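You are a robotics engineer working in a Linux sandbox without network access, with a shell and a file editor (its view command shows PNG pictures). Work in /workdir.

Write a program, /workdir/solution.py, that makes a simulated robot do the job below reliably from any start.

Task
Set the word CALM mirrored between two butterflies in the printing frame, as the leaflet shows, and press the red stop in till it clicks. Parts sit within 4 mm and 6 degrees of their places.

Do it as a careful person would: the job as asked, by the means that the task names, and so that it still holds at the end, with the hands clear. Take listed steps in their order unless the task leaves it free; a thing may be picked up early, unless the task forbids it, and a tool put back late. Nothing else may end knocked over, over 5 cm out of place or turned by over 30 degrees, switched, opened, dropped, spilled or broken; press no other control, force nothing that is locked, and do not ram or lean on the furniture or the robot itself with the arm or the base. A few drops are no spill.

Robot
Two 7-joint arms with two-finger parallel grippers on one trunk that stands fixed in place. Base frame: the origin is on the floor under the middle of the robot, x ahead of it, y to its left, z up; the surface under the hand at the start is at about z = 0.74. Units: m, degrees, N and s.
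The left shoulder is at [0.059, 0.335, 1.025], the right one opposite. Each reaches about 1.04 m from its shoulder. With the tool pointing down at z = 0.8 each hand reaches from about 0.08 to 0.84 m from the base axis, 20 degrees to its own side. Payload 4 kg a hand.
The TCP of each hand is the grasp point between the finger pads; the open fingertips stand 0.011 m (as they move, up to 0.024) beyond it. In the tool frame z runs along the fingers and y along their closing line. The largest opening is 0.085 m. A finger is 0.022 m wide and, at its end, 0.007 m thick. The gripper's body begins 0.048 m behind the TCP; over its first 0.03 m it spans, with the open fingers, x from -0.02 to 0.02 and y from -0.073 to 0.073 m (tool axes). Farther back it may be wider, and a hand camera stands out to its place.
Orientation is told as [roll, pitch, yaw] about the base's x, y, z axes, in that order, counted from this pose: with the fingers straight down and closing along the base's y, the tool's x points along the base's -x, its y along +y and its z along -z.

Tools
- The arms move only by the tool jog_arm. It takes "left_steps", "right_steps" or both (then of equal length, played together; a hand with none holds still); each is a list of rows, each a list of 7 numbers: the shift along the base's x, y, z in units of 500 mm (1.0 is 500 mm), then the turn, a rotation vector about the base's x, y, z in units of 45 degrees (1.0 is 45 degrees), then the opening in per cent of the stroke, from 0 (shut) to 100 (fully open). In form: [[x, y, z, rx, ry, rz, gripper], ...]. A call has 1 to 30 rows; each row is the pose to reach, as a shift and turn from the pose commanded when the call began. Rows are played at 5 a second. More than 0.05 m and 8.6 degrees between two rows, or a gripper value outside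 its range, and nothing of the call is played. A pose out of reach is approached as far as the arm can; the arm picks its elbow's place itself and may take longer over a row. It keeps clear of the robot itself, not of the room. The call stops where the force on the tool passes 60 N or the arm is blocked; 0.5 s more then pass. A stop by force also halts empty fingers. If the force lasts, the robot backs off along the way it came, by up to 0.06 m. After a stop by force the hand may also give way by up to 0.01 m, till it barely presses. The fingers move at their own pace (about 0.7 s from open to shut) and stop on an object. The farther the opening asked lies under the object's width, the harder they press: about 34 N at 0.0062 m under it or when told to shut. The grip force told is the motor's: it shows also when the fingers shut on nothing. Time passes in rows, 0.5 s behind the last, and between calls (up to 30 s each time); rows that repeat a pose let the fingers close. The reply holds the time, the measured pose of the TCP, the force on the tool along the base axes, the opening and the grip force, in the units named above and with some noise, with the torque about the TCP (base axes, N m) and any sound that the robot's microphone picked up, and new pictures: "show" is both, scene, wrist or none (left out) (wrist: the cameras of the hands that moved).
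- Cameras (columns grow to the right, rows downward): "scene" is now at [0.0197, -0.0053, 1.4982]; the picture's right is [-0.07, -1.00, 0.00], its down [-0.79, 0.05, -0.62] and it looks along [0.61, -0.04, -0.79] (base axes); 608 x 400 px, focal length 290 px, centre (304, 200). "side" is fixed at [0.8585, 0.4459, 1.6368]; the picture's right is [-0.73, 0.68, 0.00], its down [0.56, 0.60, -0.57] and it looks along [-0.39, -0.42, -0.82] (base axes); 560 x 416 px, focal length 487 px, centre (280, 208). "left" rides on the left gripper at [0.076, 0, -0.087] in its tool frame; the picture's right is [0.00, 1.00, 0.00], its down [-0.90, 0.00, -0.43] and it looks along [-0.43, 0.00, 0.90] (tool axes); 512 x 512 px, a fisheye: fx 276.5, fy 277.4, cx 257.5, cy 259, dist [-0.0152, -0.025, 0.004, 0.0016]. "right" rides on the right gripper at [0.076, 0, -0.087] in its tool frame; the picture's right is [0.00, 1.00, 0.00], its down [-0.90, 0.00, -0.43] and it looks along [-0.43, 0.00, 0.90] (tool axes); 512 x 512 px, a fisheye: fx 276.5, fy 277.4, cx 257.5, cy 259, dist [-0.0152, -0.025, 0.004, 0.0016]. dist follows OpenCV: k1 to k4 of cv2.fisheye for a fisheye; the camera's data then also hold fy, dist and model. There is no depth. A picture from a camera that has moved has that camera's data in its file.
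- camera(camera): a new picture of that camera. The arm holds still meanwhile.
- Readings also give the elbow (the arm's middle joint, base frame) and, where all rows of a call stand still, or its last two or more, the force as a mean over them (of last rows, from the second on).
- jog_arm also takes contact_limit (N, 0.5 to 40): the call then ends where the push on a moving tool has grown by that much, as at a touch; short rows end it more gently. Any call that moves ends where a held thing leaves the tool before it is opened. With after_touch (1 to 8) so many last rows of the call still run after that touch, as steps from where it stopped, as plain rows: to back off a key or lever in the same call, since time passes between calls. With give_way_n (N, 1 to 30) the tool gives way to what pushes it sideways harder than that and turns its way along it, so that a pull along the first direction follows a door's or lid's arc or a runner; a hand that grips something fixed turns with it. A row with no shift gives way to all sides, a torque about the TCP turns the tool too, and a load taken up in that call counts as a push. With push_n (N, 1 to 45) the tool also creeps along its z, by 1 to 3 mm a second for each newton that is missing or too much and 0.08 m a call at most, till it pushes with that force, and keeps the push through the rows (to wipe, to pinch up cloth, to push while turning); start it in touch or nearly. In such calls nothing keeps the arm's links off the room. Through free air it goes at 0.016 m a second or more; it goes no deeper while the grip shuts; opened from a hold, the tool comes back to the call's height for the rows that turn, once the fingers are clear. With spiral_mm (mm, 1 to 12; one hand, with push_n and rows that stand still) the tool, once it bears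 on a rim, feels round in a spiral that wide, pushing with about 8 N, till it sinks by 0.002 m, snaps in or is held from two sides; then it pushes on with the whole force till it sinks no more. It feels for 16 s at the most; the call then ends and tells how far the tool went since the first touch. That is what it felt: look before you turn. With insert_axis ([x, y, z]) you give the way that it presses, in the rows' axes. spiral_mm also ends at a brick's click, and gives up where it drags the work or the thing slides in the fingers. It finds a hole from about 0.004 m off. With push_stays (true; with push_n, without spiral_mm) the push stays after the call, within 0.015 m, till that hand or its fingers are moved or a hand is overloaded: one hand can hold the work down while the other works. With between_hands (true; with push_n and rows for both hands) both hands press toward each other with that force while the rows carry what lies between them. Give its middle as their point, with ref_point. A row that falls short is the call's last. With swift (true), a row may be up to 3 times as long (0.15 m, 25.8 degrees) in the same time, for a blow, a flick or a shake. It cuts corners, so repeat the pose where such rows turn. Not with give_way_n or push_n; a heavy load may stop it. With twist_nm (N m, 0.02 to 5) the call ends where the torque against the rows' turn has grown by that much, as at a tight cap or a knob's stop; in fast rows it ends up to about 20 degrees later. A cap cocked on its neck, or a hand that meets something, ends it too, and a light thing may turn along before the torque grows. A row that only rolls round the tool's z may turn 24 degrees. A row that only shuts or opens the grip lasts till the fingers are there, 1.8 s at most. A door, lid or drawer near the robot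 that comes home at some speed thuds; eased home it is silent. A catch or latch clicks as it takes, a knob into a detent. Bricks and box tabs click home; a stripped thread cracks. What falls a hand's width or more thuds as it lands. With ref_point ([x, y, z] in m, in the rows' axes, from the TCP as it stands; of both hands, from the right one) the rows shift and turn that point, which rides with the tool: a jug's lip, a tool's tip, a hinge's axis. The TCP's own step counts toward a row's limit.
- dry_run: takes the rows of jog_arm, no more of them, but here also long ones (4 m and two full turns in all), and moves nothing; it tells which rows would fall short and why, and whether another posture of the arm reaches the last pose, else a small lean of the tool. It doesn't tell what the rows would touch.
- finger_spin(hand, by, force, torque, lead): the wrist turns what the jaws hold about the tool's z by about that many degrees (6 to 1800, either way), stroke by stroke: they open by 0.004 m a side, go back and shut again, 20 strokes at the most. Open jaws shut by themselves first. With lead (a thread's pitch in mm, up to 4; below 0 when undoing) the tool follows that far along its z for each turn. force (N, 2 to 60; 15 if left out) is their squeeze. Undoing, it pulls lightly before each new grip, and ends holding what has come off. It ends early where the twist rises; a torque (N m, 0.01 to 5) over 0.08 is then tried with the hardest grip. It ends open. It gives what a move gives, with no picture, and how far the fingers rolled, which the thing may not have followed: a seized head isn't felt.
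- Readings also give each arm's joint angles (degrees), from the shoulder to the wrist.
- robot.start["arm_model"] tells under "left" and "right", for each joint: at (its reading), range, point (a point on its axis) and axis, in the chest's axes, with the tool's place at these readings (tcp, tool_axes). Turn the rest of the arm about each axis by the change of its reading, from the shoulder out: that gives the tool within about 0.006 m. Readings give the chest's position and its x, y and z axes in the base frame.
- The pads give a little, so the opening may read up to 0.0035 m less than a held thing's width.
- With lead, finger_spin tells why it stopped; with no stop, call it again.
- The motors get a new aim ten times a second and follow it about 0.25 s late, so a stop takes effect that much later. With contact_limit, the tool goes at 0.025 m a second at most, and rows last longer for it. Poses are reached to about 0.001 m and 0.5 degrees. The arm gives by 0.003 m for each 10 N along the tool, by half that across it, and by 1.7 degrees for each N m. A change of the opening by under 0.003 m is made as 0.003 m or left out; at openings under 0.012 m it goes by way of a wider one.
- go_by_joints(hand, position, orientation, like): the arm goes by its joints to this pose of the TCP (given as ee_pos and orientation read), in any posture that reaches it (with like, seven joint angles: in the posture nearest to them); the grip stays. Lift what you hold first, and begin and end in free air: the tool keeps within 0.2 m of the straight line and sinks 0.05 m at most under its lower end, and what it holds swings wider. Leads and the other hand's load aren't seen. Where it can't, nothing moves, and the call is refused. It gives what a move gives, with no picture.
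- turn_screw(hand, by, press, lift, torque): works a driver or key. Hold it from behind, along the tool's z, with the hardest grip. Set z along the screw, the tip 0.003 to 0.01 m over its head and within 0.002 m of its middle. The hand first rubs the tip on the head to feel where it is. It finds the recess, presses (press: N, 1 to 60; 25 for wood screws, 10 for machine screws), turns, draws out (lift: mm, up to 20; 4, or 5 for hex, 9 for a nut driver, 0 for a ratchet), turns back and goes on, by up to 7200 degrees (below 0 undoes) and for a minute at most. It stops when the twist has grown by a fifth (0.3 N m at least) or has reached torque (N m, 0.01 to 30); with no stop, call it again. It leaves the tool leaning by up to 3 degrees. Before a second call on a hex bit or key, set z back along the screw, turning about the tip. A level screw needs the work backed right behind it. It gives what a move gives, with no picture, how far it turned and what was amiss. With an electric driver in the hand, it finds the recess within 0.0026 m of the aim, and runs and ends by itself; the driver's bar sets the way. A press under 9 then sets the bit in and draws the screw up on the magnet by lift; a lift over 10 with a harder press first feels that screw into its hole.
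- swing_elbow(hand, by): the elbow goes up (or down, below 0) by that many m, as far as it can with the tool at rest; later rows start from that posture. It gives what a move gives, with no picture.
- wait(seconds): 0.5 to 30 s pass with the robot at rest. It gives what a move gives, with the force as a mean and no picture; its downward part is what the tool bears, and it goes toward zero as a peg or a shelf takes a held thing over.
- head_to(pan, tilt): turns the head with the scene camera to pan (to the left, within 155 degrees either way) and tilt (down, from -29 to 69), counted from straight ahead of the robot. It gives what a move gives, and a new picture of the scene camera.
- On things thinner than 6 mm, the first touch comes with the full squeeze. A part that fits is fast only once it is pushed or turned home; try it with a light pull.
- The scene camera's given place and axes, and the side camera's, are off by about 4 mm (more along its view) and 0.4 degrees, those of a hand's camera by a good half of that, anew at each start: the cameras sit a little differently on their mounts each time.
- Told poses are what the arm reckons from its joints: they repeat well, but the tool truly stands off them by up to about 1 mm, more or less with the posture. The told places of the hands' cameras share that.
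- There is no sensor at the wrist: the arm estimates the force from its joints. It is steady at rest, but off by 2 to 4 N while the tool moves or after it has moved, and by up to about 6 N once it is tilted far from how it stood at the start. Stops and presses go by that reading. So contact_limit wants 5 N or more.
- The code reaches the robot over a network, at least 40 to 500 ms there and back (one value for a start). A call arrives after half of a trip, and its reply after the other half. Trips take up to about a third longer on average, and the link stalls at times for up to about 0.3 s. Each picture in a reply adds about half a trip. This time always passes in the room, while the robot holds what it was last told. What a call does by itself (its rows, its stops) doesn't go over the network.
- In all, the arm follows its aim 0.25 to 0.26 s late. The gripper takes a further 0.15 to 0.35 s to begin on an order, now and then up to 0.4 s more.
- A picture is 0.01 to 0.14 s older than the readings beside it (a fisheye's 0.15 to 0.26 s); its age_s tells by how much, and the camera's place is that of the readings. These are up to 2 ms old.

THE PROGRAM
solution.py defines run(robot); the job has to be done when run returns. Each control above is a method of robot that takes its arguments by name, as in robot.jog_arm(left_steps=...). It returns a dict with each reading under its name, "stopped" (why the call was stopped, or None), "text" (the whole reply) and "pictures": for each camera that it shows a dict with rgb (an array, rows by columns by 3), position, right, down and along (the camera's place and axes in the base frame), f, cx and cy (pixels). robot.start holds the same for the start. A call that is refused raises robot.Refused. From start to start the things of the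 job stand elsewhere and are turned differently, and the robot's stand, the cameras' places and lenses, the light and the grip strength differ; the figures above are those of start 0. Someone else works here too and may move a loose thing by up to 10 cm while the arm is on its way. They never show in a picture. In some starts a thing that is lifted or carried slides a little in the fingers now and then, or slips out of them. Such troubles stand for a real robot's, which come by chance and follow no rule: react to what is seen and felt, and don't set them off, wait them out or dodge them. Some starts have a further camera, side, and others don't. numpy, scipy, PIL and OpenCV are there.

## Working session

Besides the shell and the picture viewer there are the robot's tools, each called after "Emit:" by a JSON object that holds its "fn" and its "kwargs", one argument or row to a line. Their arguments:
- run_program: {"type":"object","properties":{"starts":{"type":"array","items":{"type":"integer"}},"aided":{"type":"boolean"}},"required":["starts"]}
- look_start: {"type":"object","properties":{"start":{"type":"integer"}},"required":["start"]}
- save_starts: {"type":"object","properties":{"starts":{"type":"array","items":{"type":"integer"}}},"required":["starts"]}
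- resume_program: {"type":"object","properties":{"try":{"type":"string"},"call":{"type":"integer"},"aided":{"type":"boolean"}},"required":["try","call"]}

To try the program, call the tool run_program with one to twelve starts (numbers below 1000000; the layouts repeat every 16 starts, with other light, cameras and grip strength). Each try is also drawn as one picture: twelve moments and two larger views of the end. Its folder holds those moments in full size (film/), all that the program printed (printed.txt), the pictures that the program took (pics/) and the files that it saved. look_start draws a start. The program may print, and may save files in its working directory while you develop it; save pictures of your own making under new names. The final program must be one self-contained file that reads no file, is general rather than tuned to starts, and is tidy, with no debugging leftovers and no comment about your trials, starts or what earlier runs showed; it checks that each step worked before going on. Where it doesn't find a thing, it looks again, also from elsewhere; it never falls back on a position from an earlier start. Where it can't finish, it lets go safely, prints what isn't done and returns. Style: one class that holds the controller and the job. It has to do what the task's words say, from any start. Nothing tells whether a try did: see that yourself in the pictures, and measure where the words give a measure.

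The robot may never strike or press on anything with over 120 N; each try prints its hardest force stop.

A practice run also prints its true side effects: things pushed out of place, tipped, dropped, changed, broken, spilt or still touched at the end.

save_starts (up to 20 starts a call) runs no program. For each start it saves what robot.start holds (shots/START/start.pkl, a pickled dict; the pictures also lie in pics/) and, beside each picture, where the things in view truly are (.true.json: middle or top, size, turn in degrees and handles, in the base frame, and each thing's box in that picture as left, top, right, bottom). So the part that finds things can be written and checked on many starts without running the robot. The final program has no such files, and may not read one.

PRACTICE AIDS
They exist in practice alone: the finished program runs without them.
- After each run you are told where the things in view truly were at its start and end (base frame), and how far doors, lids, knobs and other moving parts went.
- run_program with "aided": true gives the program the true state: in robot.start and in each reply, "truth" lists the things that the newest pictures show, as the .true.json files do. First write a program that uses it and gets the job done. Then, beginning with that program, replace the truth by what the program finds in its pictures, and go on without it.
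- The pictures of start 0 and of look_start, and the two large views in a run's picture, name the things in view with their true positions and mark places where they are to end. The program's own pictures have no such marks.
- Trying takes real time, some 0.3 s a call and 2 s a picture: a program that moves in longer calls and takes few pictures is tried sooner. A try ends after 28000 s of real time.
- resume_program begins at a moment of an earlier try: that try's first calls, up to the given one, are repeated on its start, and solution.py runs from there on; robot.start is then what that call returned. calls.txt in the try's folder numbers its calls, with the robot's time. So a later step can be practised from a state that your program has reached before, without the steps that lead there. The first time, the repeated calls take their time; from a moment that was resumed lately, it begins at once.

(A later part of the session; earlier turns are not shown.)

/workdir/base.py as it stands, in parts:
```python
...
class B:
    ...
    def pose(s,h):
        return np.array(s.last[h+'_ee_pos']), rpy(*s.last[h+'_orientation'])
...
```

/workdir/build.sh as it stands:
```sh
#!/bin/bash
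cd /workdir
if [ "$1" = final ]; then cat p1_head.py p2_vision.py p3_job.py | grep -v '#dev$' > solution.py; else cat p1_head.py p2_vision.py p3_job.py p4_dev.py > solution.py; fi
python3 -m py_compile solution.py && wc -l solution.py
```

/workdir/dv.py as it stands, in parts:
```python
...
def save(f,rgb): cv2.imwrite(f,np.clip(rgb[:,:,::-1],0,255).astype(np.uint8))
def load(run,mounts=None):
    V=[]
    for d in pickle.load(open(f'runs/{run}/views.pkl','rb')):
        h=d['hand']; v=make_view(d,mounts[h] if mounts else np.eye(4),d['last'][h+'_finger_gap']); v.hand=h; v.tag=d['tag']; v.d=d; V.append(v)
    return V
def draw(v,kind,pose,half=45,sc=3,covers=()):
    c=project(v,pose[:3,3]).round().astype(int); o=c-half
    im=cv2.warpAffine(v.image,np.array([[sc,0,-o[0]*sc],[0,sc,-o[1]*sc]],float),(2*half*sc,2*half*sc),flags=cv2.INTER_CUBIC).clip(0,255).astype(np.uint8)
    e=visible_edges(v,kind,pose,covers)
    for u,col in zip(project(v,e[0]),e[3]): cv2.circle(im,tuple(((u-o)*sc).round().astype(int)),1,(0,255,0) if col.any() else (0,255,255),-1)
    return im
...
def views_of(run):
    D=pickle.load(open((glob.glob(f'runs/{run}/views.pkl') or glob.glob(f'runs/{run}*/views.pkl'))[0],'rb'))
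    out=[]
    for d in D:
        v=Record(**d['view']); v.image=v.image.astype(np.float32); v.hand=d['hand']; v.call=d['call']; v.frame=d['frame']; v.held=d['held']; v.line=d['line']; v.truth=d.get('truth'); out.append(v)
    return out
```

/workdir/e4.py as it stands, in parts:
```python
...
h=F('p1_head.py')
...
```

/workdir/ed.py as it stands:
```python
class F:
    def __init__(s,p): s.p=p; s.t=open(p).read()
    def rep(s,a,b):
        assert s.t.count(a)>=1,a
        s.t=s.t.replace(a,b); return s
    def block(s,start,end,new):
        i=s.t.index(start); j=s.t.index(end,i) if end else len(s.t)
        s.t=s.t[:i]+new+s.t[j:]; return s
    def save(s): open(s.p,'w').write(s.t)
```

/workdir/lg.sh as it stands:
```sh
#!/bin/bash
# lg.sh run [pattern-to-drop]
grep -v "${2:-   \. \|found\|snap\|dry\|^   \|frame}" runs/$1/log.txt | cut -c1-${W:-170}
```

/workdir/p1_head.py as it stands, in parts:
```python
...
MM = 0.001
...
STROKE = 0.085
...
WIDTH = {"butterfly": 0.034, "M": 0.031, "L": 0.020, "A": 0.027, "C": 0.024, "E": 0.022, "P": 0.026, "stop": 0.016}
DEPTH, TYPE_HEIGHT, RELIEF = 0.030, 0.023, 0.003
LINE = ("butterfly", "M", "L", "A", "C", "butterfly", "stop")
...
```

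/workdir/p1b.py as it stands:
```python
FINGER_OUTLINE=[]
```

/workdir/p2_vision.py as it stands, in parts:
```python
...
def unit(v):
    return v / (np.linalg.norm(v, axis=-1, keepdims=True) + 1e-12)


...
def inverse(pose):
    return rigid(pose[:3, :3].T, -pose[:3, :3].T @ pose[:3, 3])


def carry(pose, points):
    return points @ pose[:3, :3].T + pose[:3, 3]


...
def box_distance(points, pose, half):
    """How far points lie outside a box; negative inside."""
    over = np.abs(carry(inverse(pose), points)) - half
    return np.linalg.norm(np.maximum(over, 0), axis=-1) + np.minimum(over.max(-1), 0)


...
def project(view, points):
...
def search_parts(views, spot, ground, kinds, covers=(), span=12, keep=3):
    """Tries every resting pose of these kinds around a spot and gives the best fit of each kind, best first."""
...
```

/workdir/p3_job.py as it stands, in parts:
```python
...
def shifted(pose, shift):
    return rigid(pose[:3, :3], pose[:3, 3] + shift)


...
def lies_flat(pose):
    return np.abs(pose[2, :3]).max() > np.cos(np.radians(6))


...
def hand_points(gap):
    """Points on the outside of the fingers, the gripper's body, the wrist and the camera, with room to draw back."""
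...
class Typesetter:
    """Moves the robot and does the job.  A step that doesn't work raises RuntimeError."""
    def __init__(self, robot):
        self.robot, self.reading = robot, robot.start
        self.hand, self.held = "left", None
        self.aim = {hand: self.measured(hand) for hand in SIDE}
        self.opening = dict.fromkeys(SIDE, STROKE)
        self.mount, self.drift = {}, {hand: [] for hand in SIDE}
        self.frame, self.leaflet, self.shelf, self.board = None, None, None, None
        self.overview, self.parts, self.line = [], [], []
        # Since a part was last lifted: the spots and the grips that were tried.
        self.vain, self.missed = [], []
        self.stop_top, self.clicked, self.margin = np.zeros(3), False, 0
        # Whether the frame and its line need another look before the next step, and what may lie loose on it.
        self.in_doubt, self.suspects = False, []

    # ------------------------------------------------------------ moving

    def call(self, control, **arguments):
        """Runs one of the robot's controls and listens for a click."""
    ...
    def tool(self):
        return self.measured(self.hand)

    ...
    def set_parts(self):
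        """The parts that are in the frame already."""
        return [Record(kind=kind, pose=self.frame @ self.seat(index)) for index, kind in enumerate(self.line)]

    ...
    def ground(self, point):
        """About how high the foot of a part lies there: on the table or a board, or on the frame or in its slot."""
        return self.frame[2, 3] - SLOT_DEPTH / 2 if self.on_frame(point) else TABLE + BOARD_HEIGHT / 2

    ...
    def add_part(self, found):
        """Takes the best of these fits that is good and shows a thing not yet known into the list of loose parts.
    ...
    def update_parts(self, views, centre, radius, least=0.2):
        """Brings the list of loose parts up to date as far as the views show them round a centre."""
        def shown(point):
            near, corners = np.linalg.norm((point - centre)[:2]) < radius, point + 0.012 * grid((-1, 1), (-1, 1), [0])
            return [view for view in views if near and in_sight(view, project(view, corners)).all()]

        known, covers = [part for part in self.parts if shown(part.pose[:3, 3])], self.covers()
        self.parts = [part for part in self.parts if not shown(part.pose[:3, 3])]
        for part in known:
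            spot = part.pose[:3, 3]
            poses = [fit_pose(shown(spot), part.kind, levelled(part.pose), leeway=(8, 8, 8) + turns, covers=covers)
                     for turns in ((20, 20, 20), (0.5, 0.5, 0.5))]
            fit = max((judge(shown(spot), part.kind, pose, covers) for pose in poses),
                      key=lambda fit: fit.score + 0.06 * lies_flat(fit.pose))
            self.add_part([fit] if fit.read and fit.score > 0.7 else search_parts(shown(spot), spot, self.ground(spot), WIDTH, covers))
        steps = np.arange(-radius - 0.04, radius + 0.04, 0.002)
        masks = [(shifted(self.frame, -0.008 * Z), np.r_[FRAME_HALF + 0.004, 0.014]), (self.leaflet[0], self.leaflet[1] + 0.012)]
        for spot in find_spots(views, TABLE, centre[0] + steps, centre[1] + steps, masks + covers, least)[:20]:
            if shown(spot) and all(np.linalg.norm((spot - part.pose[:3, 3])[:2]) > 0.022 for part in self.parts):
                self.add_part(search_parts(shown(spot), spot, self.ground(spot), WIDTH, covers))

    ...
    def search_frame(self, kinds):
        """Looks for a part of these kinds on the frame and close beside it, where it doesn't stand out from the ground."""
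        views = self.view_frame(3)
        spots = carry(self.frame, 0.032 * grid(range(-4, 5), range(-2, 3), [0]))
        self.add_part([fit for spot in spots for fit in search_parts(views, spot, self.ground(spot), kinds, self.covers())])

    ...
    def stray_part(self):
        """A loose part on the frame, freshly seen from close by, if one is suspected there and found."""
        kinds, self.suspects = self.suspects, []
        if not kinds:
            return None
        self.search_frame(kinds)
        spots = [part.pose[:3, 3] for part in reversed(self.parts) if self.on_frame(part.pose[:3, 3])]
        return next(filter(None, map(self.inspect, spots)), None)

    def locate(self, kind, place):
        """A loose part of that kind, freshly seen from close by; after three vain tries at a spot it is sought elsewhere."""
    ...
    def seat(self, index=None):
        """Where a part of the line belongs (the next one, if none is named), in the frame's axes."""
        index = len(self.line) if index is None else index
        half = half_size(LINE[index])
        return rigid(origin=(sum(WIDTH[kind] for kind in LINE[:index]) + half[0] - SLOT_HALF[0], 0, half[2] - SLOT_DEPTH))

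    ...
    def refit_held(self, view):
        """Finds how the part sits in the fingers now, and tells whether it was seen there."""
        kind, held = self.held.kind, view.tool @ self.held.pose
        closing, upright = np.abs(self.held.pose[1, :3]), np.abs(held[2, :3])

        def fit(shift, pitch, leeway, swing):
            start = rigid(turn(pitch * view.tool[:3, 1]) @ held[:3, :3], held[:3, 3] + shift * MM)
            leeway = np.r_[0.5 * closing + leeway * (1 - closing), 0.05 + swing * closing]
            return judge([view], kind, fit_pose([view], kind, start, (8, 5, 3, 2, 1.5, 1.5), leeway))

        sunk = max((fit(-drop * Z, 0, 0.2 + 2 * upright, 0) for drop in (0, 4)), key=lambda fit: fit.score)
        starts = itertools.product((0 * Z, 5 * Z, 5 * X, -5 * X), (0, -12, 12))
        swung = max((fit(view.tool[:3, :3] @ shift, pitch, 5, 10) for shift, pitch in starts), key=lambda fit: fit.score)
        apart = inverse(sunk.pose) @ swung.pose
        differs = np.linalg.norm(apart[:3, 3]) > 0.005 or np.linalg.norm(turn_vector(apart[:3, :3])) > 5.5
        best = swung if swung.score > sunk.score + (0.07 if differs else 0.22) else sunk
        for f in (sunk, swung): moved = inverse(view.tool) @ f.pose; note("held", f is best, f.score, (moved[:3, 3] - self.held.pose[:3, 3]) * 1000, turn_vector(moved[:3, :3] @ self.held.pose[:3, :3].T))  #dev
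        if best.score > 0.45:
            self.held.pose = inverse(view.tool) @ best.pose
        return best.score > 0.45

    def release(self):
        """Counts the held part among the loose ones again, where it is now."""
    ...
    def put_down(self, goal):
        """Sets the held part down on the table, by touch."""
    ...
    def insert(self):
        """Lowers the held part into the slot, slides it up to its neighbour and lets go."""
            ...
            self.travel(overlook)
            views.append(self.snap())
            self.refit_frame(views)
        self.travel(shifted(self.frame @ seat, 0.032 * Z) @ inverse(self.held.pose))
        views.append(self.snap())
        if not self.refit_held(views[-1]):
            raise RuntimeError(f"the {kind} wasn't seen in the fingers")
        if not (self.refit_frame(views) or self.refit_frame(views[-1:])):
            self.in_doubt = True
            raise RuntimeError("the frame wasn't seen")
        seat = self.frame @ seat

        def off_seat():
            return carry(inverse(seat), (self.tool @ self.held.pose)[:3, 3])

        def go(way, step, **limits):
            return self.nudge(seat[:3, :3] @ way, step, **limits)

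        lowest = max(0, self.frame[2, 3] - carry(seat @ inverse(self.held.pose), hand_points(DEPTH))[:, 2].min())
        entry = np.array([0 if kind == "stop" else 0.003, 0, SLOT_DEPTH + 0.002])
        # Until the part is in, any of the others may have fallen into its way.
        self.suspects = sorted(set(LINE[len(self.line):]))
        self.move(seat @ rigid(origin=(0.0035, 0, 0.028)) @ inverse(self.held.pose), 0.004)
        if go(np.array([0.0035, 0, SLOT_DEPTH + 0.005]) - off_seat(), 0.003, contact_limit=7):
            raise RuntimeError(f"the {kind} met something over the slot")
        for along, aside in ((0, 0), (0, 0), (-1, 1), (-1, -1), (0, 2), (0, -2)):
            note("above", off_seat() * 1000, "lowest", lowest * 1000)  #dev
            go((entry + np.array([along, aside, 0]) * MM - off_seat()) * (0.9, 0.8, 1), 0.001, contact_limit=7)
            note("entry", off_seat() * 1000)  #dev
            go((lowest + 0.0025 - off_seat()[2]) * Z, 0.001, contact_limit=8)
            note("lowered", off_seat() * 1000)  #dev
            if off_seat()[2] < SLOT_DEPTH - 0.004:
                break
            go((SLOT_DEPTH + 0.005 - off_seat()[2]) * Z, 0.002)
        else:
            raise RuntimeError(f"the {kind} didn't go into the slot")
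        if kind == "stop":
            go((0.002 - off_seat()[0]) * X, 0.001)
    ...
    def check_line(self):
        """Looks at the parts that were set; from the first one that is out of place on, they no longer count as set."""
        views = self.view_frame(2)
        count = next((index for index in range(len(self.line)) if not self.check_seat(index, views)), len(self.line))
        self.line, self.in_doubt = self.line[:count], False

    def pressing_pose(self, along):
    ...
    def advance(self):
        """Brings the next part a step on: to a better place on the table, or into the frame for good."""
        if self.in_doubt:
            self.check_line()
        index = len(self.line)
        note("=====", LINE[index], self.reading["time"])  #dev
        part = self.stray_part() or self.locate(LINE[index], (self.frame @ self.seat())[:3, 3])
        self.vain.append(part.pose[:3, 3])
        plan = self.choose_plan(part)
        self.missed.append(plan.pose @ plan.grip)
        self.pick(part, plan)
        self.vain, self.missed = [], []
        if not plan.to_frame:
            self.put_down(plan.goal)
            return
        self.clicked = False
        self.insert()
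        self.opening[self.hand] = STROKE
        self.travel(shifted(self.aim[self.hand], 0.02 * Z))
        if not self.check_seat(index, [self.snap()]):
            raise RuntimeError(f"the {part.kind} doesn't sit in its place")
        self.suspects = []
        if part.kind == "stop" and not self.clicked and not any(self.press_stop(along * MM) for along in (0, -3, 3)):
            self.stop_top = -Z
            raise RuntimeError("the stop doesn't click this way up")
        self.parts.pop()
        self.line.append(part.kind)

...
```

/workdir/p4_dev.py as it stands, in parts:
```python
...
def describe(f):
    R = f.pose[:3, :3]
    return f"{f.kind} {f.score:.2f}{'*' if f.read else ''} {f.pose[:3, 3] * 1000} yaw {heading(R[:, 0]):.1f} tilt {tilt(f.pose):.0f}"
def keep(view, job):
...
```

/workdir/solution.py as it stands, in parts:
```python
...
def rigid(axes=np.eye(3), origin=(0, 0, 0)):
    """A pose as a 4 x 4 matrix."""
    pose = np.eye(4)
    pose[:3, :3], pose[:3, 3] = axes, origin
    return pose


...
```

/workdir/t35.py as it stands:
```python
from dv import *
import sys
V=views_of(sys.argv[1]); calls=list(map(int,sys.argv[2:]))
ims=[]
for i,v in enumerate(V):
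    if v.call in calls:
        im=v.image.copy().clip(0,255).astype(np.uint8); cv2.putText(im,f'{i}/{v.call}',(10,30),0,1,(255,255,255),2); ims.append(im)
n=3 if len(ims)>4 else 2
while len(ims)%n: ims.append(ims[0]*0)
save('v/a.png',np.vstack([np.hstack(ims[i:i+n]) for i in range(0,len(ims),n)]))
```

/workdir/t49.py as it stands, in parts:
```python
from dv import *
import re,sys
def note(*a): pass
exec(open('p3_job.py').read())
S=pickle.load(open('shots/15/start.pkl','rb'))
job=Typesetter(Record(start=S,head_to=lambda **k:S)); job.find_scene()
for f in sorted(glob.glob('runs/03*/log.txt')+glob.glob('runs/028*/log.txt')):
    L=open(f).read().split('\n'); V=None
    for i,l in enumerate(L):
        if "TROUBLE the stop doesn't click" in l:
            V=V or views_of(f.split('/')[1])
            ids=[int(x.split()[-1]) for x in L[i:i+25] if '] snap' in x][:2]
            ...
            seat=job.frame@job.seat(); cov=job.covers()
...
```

```bash
cd /workdir && ls runs | grep 034; W=190 ./lg.sh 034_start213 | sed -n 1,400p | grep -n "stop" | head -40; grep -n "held\|gripped\|plan " runs/034_start213/log.txt | cut -c1-220 | tail -40
```

```text
034_start208
034_start209
034_start210
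034_start211
034_start212
034_start213
034_start214
034_start215
034_start216
034_start217
034_start218
034_start219
124:[293 595s] ===== stop 594.800
125:[297 605s] inspected stop 0.76* [ 653.49 -579.44  753.64] yaw 4.9 tilt 90 (array([ 0.  ,  0.03, -0.02]), array([0.05, 0.03, 0.01]), np.float64(18.43496322631836))
127:[305 618s] last look stop 0.81* [ 653.33 -579.46  754.54] yaw -6.0 tilt 90 [-0.16 -0.02  0.9 ]
132:[317 643s] ===== stop 643.300
133:[323 658s] inspected stop 0.69* [399.84 -23.23 750.69] yaw 149.3 tilt 0 None
135:[328 669s] last look stop 0.64* [399.9  -23.42 751.83] yaw 149.5 tilt 0 [ 0.06 -0.19  1.14]
157:[358 722s] TROUBLE the stop didn't go into the slot
161:[366 742s] ===== stop 741.800
162:[377 776s] inspected stop 0.75* [399.91 -25.12 750.84] yaw 149.8 tilt 0 None
164:[382 785s] last look stop 0.54* [400.18 -24.99 751.73] yaw 150.2 tilt 0 [0.27 0.13 0.89]
168:[394 807s] TROUBLE the stop met something over the slot
172:[402 828s] ===== stop 828.100
173:[413 863s] inspected stop 0.75* [400.   -22.8  750.98] yaw 150.0 tilt 0 None
175:[418 872s] last look stop 0.58* [400.05 -22.86 751.96] yaw 150.5 tilt 0 [ 0.05 -0.06  0.97]
179:[430 894s] TROUBLE the stop met something over the slot
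183:[438 914s] ===== stop 913.500
184:[449 946s] inspected stop 0.72* [400.48 -23.91 750.88] yaw 149.4 tilt 0 None
186:[454 955s] last look stop 0.57* [400.49 -23.93 751.61] yaw 149.6 tilt 0 [ 0.01 -0.01  0.73]
190:[466 978s] TROUBLE the stop met something over the slot
194:[474 997s] ===== stop 996.800
195:[485 1030s] inspected stop 0.72* [399.86 -23.7  750.79] yaw 150.1 tilt 0 None
197:[490 1039s] last look stop 0.69* [400.58 -23.95 752.84] yaw 150.0 tilt 7 [ 0.72 -0.24  2.05]
201:[502 1062s] TROUBLE the stop met something over the slot
205:[510 1082s] ===== stop 1082.300
206:[521 1116s] inspected stop 0.70* [399.26 -23.27 751.21] yaw 149.9 tilt 0 None
208:[526 1124s] last look stop 0.62* [399.49 -23.31 751.62] yaw 150.0 tilt 0 [ 0.24 -0.04  0.41]
212:[538 1147s] TROUBLE the stop met something over the slot
216:[546 1167s] ===== stop 1167.200
217:[557 1200s] inspected stop 0.67* [398.94 -22.52 750.36] yaw 150.0 tilt 0 None
219:[562 1210s] last look stop 0.58* [398.95 -22.38 751.11] yaw 149.9 tilt 0 [0.01 0.13 0.75]
223:[574 1233s] TROUBLE the stop met something over the slot
227:[582 1252s] ===== stop 1252.400
228:[593 1284s] inspected stop 0.70* [400.02 -22.84 750.68] yaw 149.9 tilt 0 None
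230:[598 1293s] last look stop 0.61* [400.12 -22.77 751.94] yaw 149.7 tilt 0 [0.1  0.07 1.27]
234:[610 1316s] TROUBLE the stop met something over the slot
238:[618 1335s] ===== stop 1334.600
239:[629 1366s] inspected stop 0.71* [400.22 -23.92 750.51] yaw 149.7 tilt 0 None
241:[634 1375s] last look stop 0.59* [400.31 -24.02 751.41] yaw 149.9 tilt 0 [ 0.09 -0.1   0.89]
245:[646 1397s] TROUBLE the stop met something over the slot
249:[654 1417s] ===== stop 1417.100
996:[638 1381s] gripped [0.18 0.   0.21] 30.100
1004:[644 1393s] held False 0.580 [-1.82 -0.18  5.5 ] [ 0.  0. -0.]
1005:[644 1393s] held True 0.741 [-1.74 -0.15  4.33] [-0.    6.27  0.  ]
1014:[650 1406s] held True 0.784 [-0.2   0.1   0.36] [ 0. -0. -0.]
1015:[650 1406s] held False 0.793 [-0.36  0.12  0.5 ] [ 0.  -0.3 -0. ]
1039:[666 1449s] plan right True 1.000 0.048 grip [-0. -1. -0.] [ 0.34  0.   -0.94] [ 1.02  0.   24.36] [ 0.78 -0.14  0.76] [-0. -0.  1.]
1049:[674 1465s] gripped [-0.36  0.    0.51] 30.100
1057:[680 1476s] held False 0.486 [-0.34 -0.03  1.26] [-0. -0.  0.]
1058:[680 1476s] held True 0.744 [-0.68 -0.07  3.15] [-0.   10.62 -0.  ]
1067:[686 1490s] held False 0.535 [-0.4  -0.05  3.15] [-0.  0.  0.]
1068:[686 1490s] held True 0.796 [ 0.31 -0.01  2.65] [-0.    3.05  0.  ]
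1092:[702 1533s] plan right True 1.000 0.048 grip [-0. -1. -0.] [ 0.34  0.   -0.94] [ 1.02  0.   24.36] [ 0.78 -0.13  0.76] [-0.  0.  1.]
1102:[710 1548s] gripped [-0.25  0.   -0.3 ] 30.100
1110:[716 1560s] held False 0.385 [-1.53 -0.14  4.46] [ 0.  0. -0.]
1111:[716 1560s] held True 0.750 [-0.15  0.02  4.34] [ 0.   9.1 -0. ]
1120:[722 1573s] held False 0.607 [-0.77 -0.19  4.68] [ 0.  0. -0.]
1121:[722 1573s] held True 0.803 [-1.22 -0.19  5.18] [0.   5.93 0.  ]
1145:[738 1615s] plan right True 1.000 0.048 grip [-0. -1. -0.] [ 0.34  0.   -0.94] [ 1.02  0.   24.36] [ 0.78 -0.13  0.76] [-0.  0.  1.]
1155:[746 1631s] gripped [-0.06  0.   -0.88] 30.100
1163:[752 1642s] held False 0.401 [-0.38 -0.1   1.36] [ 0.  0. -0.]
1164:[752 1642s] held True 0.672 [-1.87 -0.07  2.23] [ 0.   22.69 -0.  ]
1174:[757 1656s] held False 0.444 [ 0.13 -0.16  2.97] [ 0. -0. -0.]
1175:[757 1656s] held True 0.700 [ 1.63 -0.11  2.73] [ -0.   -12.46   0.  ]
1199:[773 1698s] plan right True 1.000 0.048 grip [-0. -1. -0.] [ 0.34  0.   -0.94] [ 1.02  0.   24.36] [ 0.78 -0.13  0.76] [-0.  0.  1.]
1209:[781 1714s] gripped [-0.47  0.   -0.03] 30.100
1217:[787 1726s] held False 0.392 [-0.29 -0.12  1.06] [-0.  0.  0.]
1218:[787 1726s] held True 0.717 [-1.55 -0.1   1.69] [ 0.   22.29 -0.  ]
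1228:[792 1739s] held False 0.415 [-0.02 -0.22 -0.68] [0. 0. 0.]
1229:[792 1739s] held True 0.615 [-0.37 -0.14  2.24] [  0.   -13.44  -0.  ]
1253:[808 1783s] plan right True 1.000 0.048 grip [-0. -1. -0.] [ 0.34  0.   -0.94] [ 1.02  0.   24.36] [ 0.78 -0.13  0.76] [-0.  0.  1.]
1263:[816 1800s] gripped [0.05 0.   0.26] 30.100
1271:[822 1812s] held False 0.553 [-0.6  -0.09  1.62] [ 0.  0. -0.]
1272:[822 1812s] held True 0.729 [-1.24 -0.14  0.37] [ 0.   10.46 -0.  ]
1281:[828 1828s] held False 0.465 [-0.69 -0.11  4.12] [ 0. -0. -0.]
1282:[828 1828s] held True 0.737 [ 3.23 -0.02 -2.24] [  0.   -12.85  -0.  ]
1306:[844 1870s] plan right True 1.000 0.048 grip [-0. -1. -0.] [ 0.34  0.   -0.94] [ 1.02  0.   24.36] [ 0.78 -0.13  0.76] [-0. -0.  1.]
1316:[852 1885s] gripped [-1.23  0.    0.2 ] 30.100
1324:[858 1897s] held False 0.398 [-1.37 -0.03  4.29] [ 0. -0. -0.]
1325:[858 1897s] held True 0.742 [ 0.83 -0.01  3.22] [ 0.    7.72 -0.  ]
1339:[862 1908s]    . r 20  [396.6 -20.9 824.6] [  0.4  12.  -30.1] F [ 2.8 -2.9 -0.3] gap 0.0 q [ -3  84 -99  96  73  91  54] E [ 0.48 -0.36  1.07] stopped in row 20 (right hand): the held thing left the tool; the comma
```

```bash
cd /workdir && W=200 ./lg.sh 034_start213 "   \. \|found\|snap\|dry\|^   " | sed -n '/\[317 /,/\[394 /p'; python3 t35.py 034_start213 328 336 338 388 390 392; grep -n "snap" runs/034_start213/log.txt | sed -n '/\[32[0-9]/,/\[39[0-9]/p' | head -30
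```

```text
[317 643s] ===== stop 643.300
[323 658s] inspected stop 0.69* [399.84 -23.23 750.69] yaw 149.3 tilt 0 None
[324 658s] plan right True 1.000 0.048 grip [-0. -1. -0.] [ 0.34  0.   -0.94] [ 1.02  0.   24.36] [ 0.78 -0.14  0.76] [ 0. -0.  1.]
[328 669s] last look stop 0.64* [399.9  -23.42 751.83] yaw 149.5 tilt 0 [ 0.06 -0.19  1.14]
[332 675s] gripped [ 0.23  0.   -0.33] 30.100
[336 684s] frame [ 705.45 -172.84  760.6 ] 26.743 0.906
[338 687s] held False 0.519 [-0.29 -0.1   1.24] [-0.  0.  0.]
[338 687s] held True 0.738 [ 3.2   0.44 -2.89] [-0.   -1.27 -0.  ]
[338 687s] frame [ 705.47 -172.85  760.61] 26.727 0.902
[340 691s] above [ 3.63  0.02 14.25] lowest 4.271
[341 692s] entry [ 1.25 -0.77 13.15]
[342 695s] lowered [ 0.71 -0.35  6.65]
[343 696s] above [ 1.07 -0.01 14.95] lowest 4.271
[344 698s] entry [ 0.34 -0.   11.36]
[345 700s] lowered [ 0.43 -0.05  7.66]
[346 702s] above [ 0.21 -0.68 14.46] lowest 4.271
[347 703s] entry [-0.34  0.36 12.46]
[348 705s] lowered [-0.2   0.4   7.16]
[349 707s] above [-0.74  1.12 13.66] lowest 4.271
[350 708s] entry [-0.65 -0.01 12.46]
[351 710s] lowered [-0.29  0.    8.06]
[352 712s] above [-0.28  0.12 12.66] lowest 4.271
[353 714s] entry [-0.64  0.72 12.56]
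[354 716s] lowered [-0.59  0.58  8.06]
[355 717s] above [-0.68  1.3  13.26] lowest 4.271
[356 719s] entry [-0.33 -1.08 12.96]
[357 721s] lowered [-0.14 -0.86 12.35]
[358 722s] TROUBLE the stop didn't go into the slot
[362 732s] held True 0.759 [ 0.05  0.14 -0.1 ] [ 0. -0. -0.]
[362 732s] held False 0.837 [ 1.1   0.25 -1.5 ] [ 0.   -1.11 -0.  ]
[364 738s] put down [-0.26 -0.67  4.57]
[366 742s] ===== stop 741.800
[372 755s] frame [ 704.41 -172.91  759.91] 27.071 0.805
[377 776s] inspected stop 0.75* [399.91 -25.12 750.84] yaw 149.8 tilt 0 None
[378 776s] plan right True 1.000 0.048 grip [-0. -1. -0.] [ 0.34  0.   -0.94] [ 1.02  0.   24.36] [ 0.78 -0.13  0.76] [-0.  0.  1.]
[382 785s] last look stop 0.54* [400.18 -24.99 751.73] yaw 150.2 tilt 0 [0.27 0.13 0.89]
[386 792s] gripped [0.09 0.   0.79] 30.100
[390 800s] frame [ 704.41 -172.71  760.44] 27.088 0.902
[392 804s] held True 0.610 [-0.12 -0.06  0.65] [0. 0. 0.]
[392 804s] held False 0.719 [ 2.72  0.43 -2.9 ] [ 0.   -1.65 -0.  ]
[392 804s] frame [ 704.41 -172.71  760.44] 27.084 0.892
[394 807s] TROUBLE the stop met something over the slot
519:[321 654s] snap 75
521:[323 658s] snap 76
528:[326 666s] snap 77
530:[328 669s] snap 78
540:[336 684s] snap 79
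543:[338 687s] snap 80
589:[362 732s] snap 81
599:[368 745s] snap 82
601:[370 750s] snap 83
603:[372 755s] snap 84
608:[375 771s] snap 85
610:[377 776s] snap 86
617:[380 782s] snap 87
619:[382 785s] snap 88
629:[390 800s] snap 89
```

```bash
cd /workdir && cat > t50.py <<'E'
from dv import *
def note(*a): pass
exec(open('p3_job.py').read())
V=views_of('034_start213')
ims=[]
for k in (78,79,80,81,89,90):
    v=V[k]
    if v.held:
        p=v.tool@v.held['pose']
        im=draw(v,'stop',p,half=70,sc=3); 
        c=project(v,p[:3,3]).round().astype(int); o=c-70
        raw=cv2.warpAffine(v.image,np.array([[3,0,-o[0]*3],[0,3,-o[1]*3]],float),(420,420),flags=cv2.INTER_CUBIC).clip(0,255).astype(np.uint8)
        cv2.putText(raw,f'{k}/{v.call}',(10,30),0,1,(255,255,255),2)
        ims.append(np.vstack([raw,im]))
save('v/a.png',np.hstack(ims[:4]))
E
python3 t50.py
```

```text
(no output)
```

View /workdir/v/a.png

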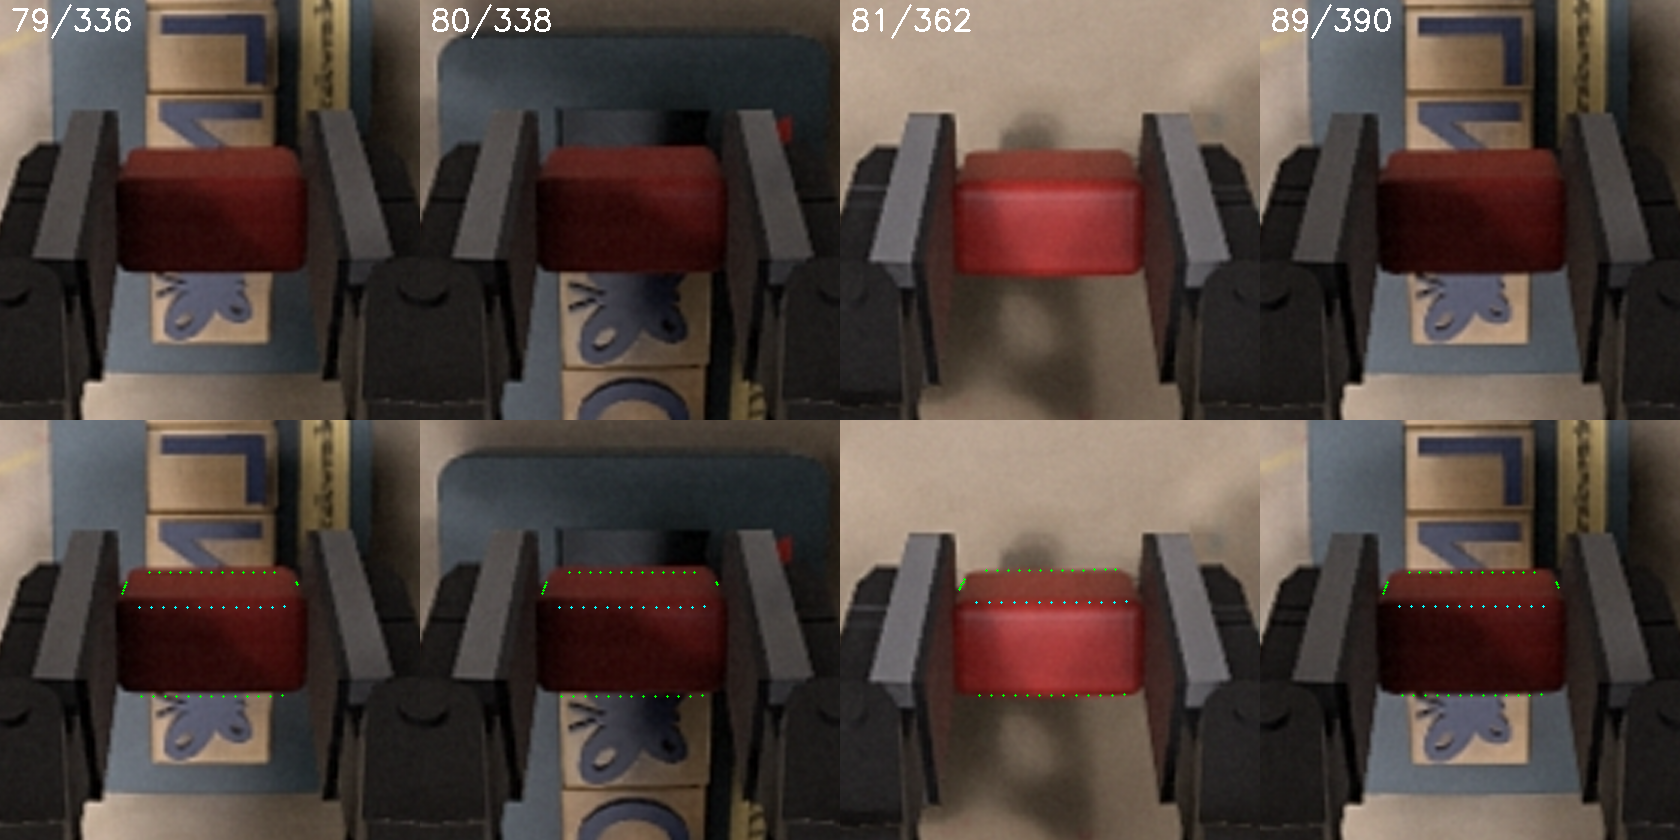

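```bash
cd /workdir && cat > t51.py <<'E'
import re,glob,numpy as np
np.set_printoptions(precision=2,suppress=True,linewidth=200)
def arrs(l): return [np.array(list(map(float,a.split()))) for a in re.findall(r'\[([-\d\.\s e+]+)\]',l.split('] ',1)[1])]
R=[]
for f in sorted(glob.glob('runs/03*/log.txt')+glob.glob('runs/028*/log.txt')+glob.glob('runs/025*/log.txt')):
    kind=None;h=[];ap=None
    for l in open(f):
        if '=====' in l: kind=l.split()[3]
        elif '] plan ' in l: ap=arrs(l)[1]; h=[]
        elif '] held ' in l: h.append((l.split()[3]=='True',float(l.split()[4]),*arrs(l)))
        elif '] seated' in l and len(h)>=2:
            b=[x for x in h[-2:] if x[0]][0]; s=arrs(l)[0]
            # world up in tool axes ~ depends on the pitch
            R.append((f[5:17],kind,h[-1][0],b[1],b[2],b[3],s,ap,h[-2],h[-1]))
print(len(R))
for k in ('stop','other'):
    Q=[r for r in R if (r[1]=='stop')==(k=='stop')]
    print(k,len(Q),'seated z',np.percentile([r[6][2] for r in Q],[0,5,25,50,75,95,100]))
    print('  swung shift x',np.percentile([r[9][2][0] for r in Q],[0,5,25,50,75,95,100]),'z',np.percentile([r[9][2][2] for r in Q],[0,5,25,50,75,95,100]))
    print('  sunk shift z',np.percentile([r[8][2][2] for r in Q],[0,5,25,50,75,95,100]))
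    print('  gain',np.percentile([r[9][1]-r[8][1] for r in Q],[0,5,25,50,75,95,100]))
for r in R:
    if r[2] or r[4][2]<-1.5 or abs(r[6][2])>3: print(r[0],r[1],'swung' if r[2] else 'sunk',r[8][1],r[9][1],r[4],r[5],'seated',r[6],r[7])
E
python3 t51.py
```

```text
469
stop 88 seated z [-1.24 -0.75  0.04  0.8   1.31  1.98  4.71]
  swung shift x [-1.81 -0.87 -0.11  0.26  0.67  2.08  3.51] z [-2.79 -2.   -0.58  0.09  0.62  2.19  2.54]
  sunk shift z [-0.89 -0.53 -0.15  0.28  0.55  1.16  2.25]
  gain [0.   0.02 0.07 0.11 0.16 0.21 0.3 ]
other 381 seated z [-1.32 -0.57 -0.01  0.33  0.77  1.44  4.47]
  swung shift x [-3.51 -0.62 -0.06  0.28  0.63  1.22  2.16] z [-2.72 -1.45 -0.8  -0.18  0.41  1.68  5.14]
  sunk shift z [-2.29 -0.92 -0.29  0.11  0.52  2.    6.29]
  gain [-0.04 -0.01  0.01  0.02  0.04  0.08  0.16]
025_start108 butterfly sunk 0.675 0.688 [ 0.06 -0.07 -0.18] [-0.  0. -0.] seated [0.12 0.29 4.47] [ 0.  0. -1.]
028_start112 butterfly sunk 0.652 0.739 [-0.23  0.03 -1.59] [-0.    0.01 -0.  ] seated [-1.16 -0.29  1.97] [ 0.  0. -1.]
028_start112 A sunk 0.707 0.774 [ 0.14 -0.1  -2.29] [-0.  0.  0.] seated [-0.73  0.27  2.85] [-0.17  0.   -0.98]
028_start115 stop swung 0.609 0.751 [ 1.33 -0.01  1.25] [ 0.   -9.16 -0.  ] seated [ 1.28 -0.42  2.13] [ 0.34  0.   -0.94]
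030_start170 stop swung 0.679 0.822 [-1.81 -0.05  2.01] [ 0.    7.72 -0.  ] seated [0.92 0.02 2.45] [ 0.  0. -1.]
032_start197 stop swung 0.44 0.693 [ 3.51 -0.23 -1.85] [ 0.    4.11 -0.  ] seated [ 1.59 -0.21  4.71] [ 0.34  0.   -0.94]
034_start209 A sunk 0.769 0.783 [ 0.25 -0.03 -1.9 ] [-0.  0.  0.] seated [ 0.27 -0.12  0.45] [-0.17  0.   -0.98]
034_start209 stop swung 0.486 0.789 [ 0.5  -0.1  -0.42] [ 0.    3.18 -0.  ] seated [ 1.29 -0.27  0.86] [ 0.  0. -1.]
034_start211 stop swung 0.462 0.683 [-1.04 -0.14  2.47] [ 0.    4.97 -0.  ] seated [2.21 0.11 0.07] [ 0.34  0.   -0.94]
034_start214 stop swung 0.509 0.8 [ 0.34  0.08 -0.39] [ 0.    3.35 -0.  ] seated [1.48 0.08 0.75] [ 0.  0. -1.]
```

```bash
cd /workdir && cp p3_job.py p3_bak34.py && cat > e1.py <<'E'
from ed import F
f=F('p3_job.py')
f.rep('''        if best.score > 0.45:
            self.held.pose = inverse(view.tool) @ best.pose
''','''        if best.score > 0.45:
            # One view tells the distance poorly, but no part slides upward.
            back, rise = unit(best.pose[:3, 3] - view.pose[:3, 3]) if best is swung else -Z, max(0, best.pose[2, 3] - held[2, 3])
            self.held.pose = inverse(view.tool) @ shifted(best.pose, back * rise / max(-back[2], 0.5))
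''')
f.rep('''        lowest = max(0, self.frame[2, 3] - carry(seat @ inverse(self.held.pose), hand_points(DEPTH))[:, 2].min())
''','''        fingers = carry(seat @ inverse(self.held.pose), hand_points(DEPTH))
        lowest = max(0, self.frame[2, 3] - fingers[:, 2].min())
        beside = [box_distance(fingers, pose, half + (2 * Y - X) * MM).min() for pose, half in map(box_of, self.set_parts())]
        note("fingers", lowest * 1000, np.array(beside[-1:]) * 1000)  #dev
        if lowest > 0.0035 or min(beside, default=0) < 0:
            raise RuntimeError(f"the {kind} has slid too far in the fingers")
''')
f.rep('''            go((lowest + 0.0025 - off_seat()[2]) * Z, 0.001, contact_limit=8)''','''            go((min(lowest + 0.0025, 0.0045) - off_seat()[2]) * Z, 0.001, contact_limit=8)''')
f.rep('''        return [Record(kind=kind, pose=self.frame @ self.seat(index)) for index, kind in enumerate(self.line)]''',
'''        return [Record(kind=kind, pose=self.frame @ self.seat(index), read=True) for index, kind in enumerate(self.line)]''')
f.rep('''        self.line, self.in_doubt = self.line[:count], False
''','''        self.parts += self.set_parts()[count:]
        self.line, self.in_doubt = self.line[:count], False
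''')
f.rep('''from the first one that is out of place on, they no longer count as set."""''','''from the first one that is out of place on, they count as loose again."""''')
f.rep('''        self.search_frame(kinds)
        spots =''','''        self.in_doubt = True
        self.search_frame(kinds)
        spots =''')
f.rep('''        if self.in_doubt:
            self.check_line()
        index = len(self.line)
        note("=====", LINE[index], self.reading["time"])  #dev
        part = self.stray_part() or self.locate(LINE[index], (self.frame @ self.seat())[:3, 3])
''','''        part = self.stray_part()
        if self.in_doubt and not part:
            self.check_line()
        index = len(self.line)
        note("=====", LINE[index], self.reading["time"])  #dev
        part = part or self.locate(LINE[index], (self.frame @ self.seat())[:3, 3])
''')
f.rep('''        self.vain, self.missed = [], []
        if not plan.to_frame:
            self.put_down(plan.goal)
            return
        self.clicked = False
        self.insert()
        self.opening[self.hand] = STROKE
''','''        self.vain, self.clicked = [], False
        if not plan.to_frame:
            self.put_down(plan.goal)
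            self.missed = []
            return
        self.insert()
        self.missed, self.opening[self.hand] = [], STROKE
''')
f.rep('''        # Since a part was last lifted: the spots and the grips that were tried.''','''        # The spots that were tried since a part was last lifted, and the grips since one was last brought on.''')
f.rep('''            self.add_part([fit] if fit.read and fit.score > 0.7 else search_parts(shown(spot), spot, self.ground(spot), WIDTH, covers))
''','''            sure = fit.read and fit.score > 0.7
            fit.score += 0.06 * (fit.read and lies_flat(fit.pose))
            self.add_part([fit] + ([] if sure else search_parts(shown(spot), spot, self.ground(spot), WIDTH, covers)))
''')
f.save()
E
python3 e1.py && grep -n "score=0" p3_job.py; grep -n "\.score" p3_job.py | cut -c1-150; cat t49.py >/dev/null; python3 t49.py
```

```text
646:        part, self.held = Record(kind=self.held.kind, pose=self.tool @ self.held.pose, score=0, read=True), None
665:            self.parts.append(Record(kind=self.held.kind, pose=goal, score=0, read=False))
329:        for fit in sorted(found, key=lambda fit: -fit.score - 0.05 * (fit.kind == wanted and tilt(fit.pose) > 150)):
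331:            good = fit.score > (0.45 if lies_flat(fit.pose) and not fit.read else 0.57)
350:                      key=lambda fit: fit.score + 0.06 * lies_flat(fit.pose))
351:            sure = fit.read and fit.score > 0.7
352:            fit.score += 0.06 * (fit.read and lies_flat(fit.pose))
601:        if last.score < 0.38 or np.linalg.norm(pose[:3, 3] - plan.pose[:3, 3]) > 0.006:
631:        sunk = max((fit(-drop * Z, 0, 0.2 + 2 * upright, 0) for drop in (0, 4)), key=lambda fit: fit.score)
633:        swung = max((fit(view.tool[:3, :3] @ shift, pitch, 5, 10) for shift, pitch in starts), key=lambda fit: fit.score)
636:        best = swung if swung.score > sunk.score + (0.07 if differs else 0.22) else sunk
637:        for f in (sunk, swung): moved = inverse(view.tool) @ f.pose; note("held", f is best, f.score, (moved[:3, 3] - self.held.pose[:3, 3]) * 100
638:        if best.score > 0.45:
642:        return best.score > 0.45
752:        return in_place and fit.score > (0.55 if kind in GLYPHS else 0.45)
028_start112 | 0.71* t3 [ 1.94 -0.53 -1.25] | 0.70* t0 [ 2.15 -0.6  -1.26] | 0.71* t2 [ 1.96 -0.59 -1.22]
028_start114 | 0.71* t7 [ 0.76 -0.75  0.02] | 0.70* t0 [ 0.69 -0.3   1.11] | 0.76* t3 [ 0.85 -0.56  1.11]
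028_start115 | 0.86* t3 [1.09 0.06 1.98] | 0.82* t0 [0.73 0.13 2.  ] | 0.85* t4 [ 1.08 -0.02  2.04]
028_start115 | 0.86* t3 [1.38 0.15 0.85] | 0.82* t0 [1.04 0.23 0.8 ] | 0.66* t81 [-2.64  0.53  5.15]
028_start115 | 0.85* t3 [1.57 0.45 0.49] | 0.81* t0 [1.27 0.48 0.45] | 0.85* t3 [1.58 0.42 0.5 ]
028_start115 | 0.83* t3 [0.9  0.01 0.58] | 0.80* t0 [0.48 0.03 0.71] | 0.63* t20 [ 3.84  0.37 -0.18]
028_start120 | 0.62* t5 [ 3.03 -0.05 -0.2 ] | 0.68* t0 [ 2.53  0.   -0.54] | 0.69* t3 [ 2.8   0.07 -0.19]
028_start143 | 0.80* t6 [ 3.33  0.83 -0.35] | 0.73* t0 [ 2.66  0.69 -0.51] | 0.59* t83 [0.25 0.61 2.78]
030_start164 | 0.76* t2 [ 1.96  0.45 -0.63] | 0.72* t0 [ 2.19  0.38 -0.44] | 0.76* t2 [ 1.97  0.44 -0.6 ]
030_start168 | 0.71* t2 [ 2.17  0.05 -1.13] | 0.72* t0 [ 2.01  0.12 -1.16] | 0.71* t1 [ 2.11  0.04 -1.13]
030_start170 | 0.75* t1 [ 0.46 -0.32 -0.56] | 0.74* t0 [ 0.3  -0.27 -0.61] | 0.75* t2 [ 0.47 -0.3  -0.52]
030_start184 | 0.61* t5 [ 2.67  0.14 -0.72] | 0.65* t0 [ 2.14  0.03 -0.82] | 0.65* t3 [ 2.54  0.15 -0.61]
031_start191 | 0.79* t8 [ 0.89 -0.47  0.97] | 0.75* t0 [0.55 0.05 0.71] | 0.63* t24 [ 4.67 -1.3  -0.44]
032_start194 | 0.71* t6 [ 0.96 -1.15 -1.2 ] | 0.63* t0 [ 0.89 -0.7  -0.76] | 0.70* t6 [ 0.95 -1.13 -1.16]
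032_start197 | 0.79* t1 [ 0.67 -0.06 -0.26] | 0.76* t0 [ 0.64 -0.03 -0.25] | 0.79* t1 [ 0.67 -0.05 -0.25]
032_start200 | 0.70* t3 [ 1.26 -0.09  0.11] | 0.70* t0 [0.98 0.05 0.  ] | 0.69* t3 [ 1.31 -0.13  0.15]
033_start192 | 0.76* t7 [ 2.36  1.39 -0.02] | 0.71* t0 [ 2.83  0.88 -0.26] | 0.75* t7 [2.38 1.42 0.03]
034_start208 | 0.70* t0 [ 1.71 -0.59  0.22] | 0.68* t0 [ 1.74 -0.59  0.2 ] | 0.69* t1 [ 1.76 -0.58  0.14]
034_start209 | 0.66* t2 [ 2.19  0.55 -0.24] | 0.66* t0 [ 2.11  0.56 -0.4 ] | 0.66* t2 [ 2.19  0.54 -0.21]
034_start216 | 0.63* t6 [ 2.65  0.25 -1.4 ] | 0.66* t0 [ 2.01  0.22 -1.51] | 0.66* t1 [ 2.16  0.29 -1.43]
034_start216 | 0.64* t4 [ 3.57 -0.24 -1.15] | 0.64* t0 [ 3.11 -0.28 -1.24] | 0.59* t63 [ 0.1  -0.52  1.87]
034_start216 | 0.64* t6 [ 3.24 -0.43 -0.87] | 0.69* t0 [ 2.57 -0.44 -1.02] | 0.68* t3 [ 2.88 -0.32 -0.88]
034_start218 | 0.68* t3 [ 2.    0.58 -0.06] | 0.66* t0 [ 1.74  0.74 -0.03] | 0.68* t2 [ 1.97  0.66 -0.04]
```

```bash
cd /workdir && sed -i 's/, score=0, read=/, read=/' p3_job.py && sed -i 's/{f.score:.2f}/{getattr(f, "score", 0):.2f}/; s/return f"{f.kind} {getattr(f, "score", 0):.2f}/return f"{f.kind} {getattr(f, '"'score'"', 0):.2f}/' p4_dev.py && grep -n getattr p4_dev.py && cat > t52.py <<'E'
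from dv import *
import re,sys
from multiprocessing import Pool
def note(*a): pass
exec(open('p3_job.py').read())
S=pickle.load(open('shots/15/start.pkl','rb'))
def one(f):
    cv2.setNumThreads(1)
    job=Typesetter(Record(start=S)); L=open(f).read().split('\n'); V=views_of(f.split('/')[1]); out=[]; last=None
    for i,l in enumerate(L):
        if '] snap' in l: last=int(l.split()[-1])
        if '] above' in l and last is not None:
            v=V[last]; last=None
            if not v.held: continue
            job.frame=v.frame; job.line=list(LINE[:v.line]); job.held=Record(**v.held); old=job.held.pose
            job.refit_held(v); seat=job.frame@job.seat()
            fingers=carry(seat@inverse(job.held.pose),hand_points(DEPTH))
            lowest=job.frame[2,3]-fingers[:,2].min()
            beside=[box_distance(fingers,p,h+(2*Y-X)*MM).min() for p,h in map(box_of,job.set_parts())]
            out.append((f[5:17],job.held.kind,lowest*1000,min(beside,default=0.01)*1000,(job.held.pose[:3,3]-old[:3,3])*1000))
    return out
R=sum(Pool(4).map(one,sorted(glob.glob('runs/03[024]*/log.txt')+glob.glob('runs/028*/log.txt'))),[])
print(len(R),'lowest',np.percentile([r[2] for r in R],[0,5,50,95,99,100]),'beside',np.percentile([r[3] for r in R],[0,1,5,50,95]))
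for r in R:
    if r[2]>1.5 or r[3]<1.5 or np.linalg.norm(r[4])>2.5: print(r[0],r[1],round(r[2],1),round(r[3],1),r[4])
E
nproc; time OMP_NUM_THREADS=1 OPENBLAS_NUM_THREADS=1 python3 t52.py
```

```text
10:    return f"{f.kind} {getattr(f, 'score', 0):.2f}{'*' if f.read else ''} {f.pose[:3, 3] * 1000} yaw {heading(R[:, 0]):.1f} tilt {tilt(f.pose):.0f}"
17:    def __getattr__(self, name):
18:        f = getattr(self._r, name)
2
349 lowest [-6.36 -3.59 -1.98 -0.    0.24  0.53] beside [ 1.65  2.09  2.63  3.68 10.  ]
028_start127 butterfly -3.2 4.5 [0.95 0.01 2.61]
030_start168 M -2.9 6.2 [-0.3  -0.08  2.49]
030_start170 stop -2.5 4.9 [-1.81 -0.05  2.01]
032_start192 butterfly -6.4 10.0 [-1.93  0.03  6.29]
032_start199 A -5.0 3.4 [ 0.13 -0.18  2.68]
032_start203 L -4.2 2.0 [-0.55 -0.29  3.37]
034_start210 A -3.4 3.7 [ 0.6  -0.1   3.18]
034_start211 stop -1.9 1.6 [-1.04 -0.14  2.47]
034_start212 butterfly -5.9 6.8 [-0.1   0.02  3.61]
034_start219 butterfly -5.9 10.0 [ 0.08 -0.07  3.68]
real	0m26.103s
user	0m45.284s
sys	0m5.687s
```

```bash
cd /workdir && cat inj1.py; ./build.sh
```

```text
_insert = Typesetter.insert
_seat = Typesetter.seat
_DONE = []
def _bad_insert(self):
    if _DONE or len(self.line) != INJ_INDEX:
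        return _insert(self)
    _DONE.append(1)
    true = _seat(self)
    Typesetter.seat = lambda s, index=None: _seat(s, index) @ rigid(origin=X * INJ_SHIFT) if index is None else _seat(s, index)
    try:
        _insert(self)
    finally:
        Typesetter.seat = _seat
    self.parts[-1].pose = self.frame @ true
    self.suspects = INJ_SUSPECTS(self)
    raise RuntimeError("injected stray")
Typesetter.insert = _bad_insert
1564 solution.py
```

```bash
cd /workdir && cat > inj2.py <<'E'


_insert = Typesetter.insert
_seat = Typesetter.seat
_check = Typesetter.check_seat
_DONE = []
def _case(self):
    return [(1, 0.012), (5, 0.011), (2, 0.025), (0, 0.017)][int(round(abs(self.robot.start["left_ee_pos"][0]) * 1e4)) % 4]
def _bad_insert(self):
    index, shift = _case(self)
    if _DONE or len(self.line) != index:
        return _insert(self)
    Typesetter.seat = lambda s, index=None: _seat(s, index) @ rigid(origin=X * shift) if index is None else _seat(s, index)
    try:
        _insert(self)
    finally:
        Typesetter.seat = _seat
    _DONE.append(1)
    print("injected", index, shift)
def _bad_check(self, index, views):
    if len(_DONE) == 1:
        _DONE.append(2)
        return True
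    return _check(self, index, views)
Typesetter.insert = _bad_insert
Typesetter.check_seat = _bad_check
E
./build.sh && cat inj2.py >> solution.py && python3 - <<'E'
import pickle
for s in range(16):
    S=pickle.load(open(f'/workdir/shots/{s}/start.pkl','rb')); print(s,int(round(abs(S['left_ee_pos'][0])*1e4))%4,end='; ')
E
```

```text
1564 solution.py
0 1; 1 0; 2 2; 3 3; 4 0; 5 3; 6 0; 7 3; 8 1; 9 3; 10 0; 11 1; 12 2; 13 2; 14 0; 15 1; 
```

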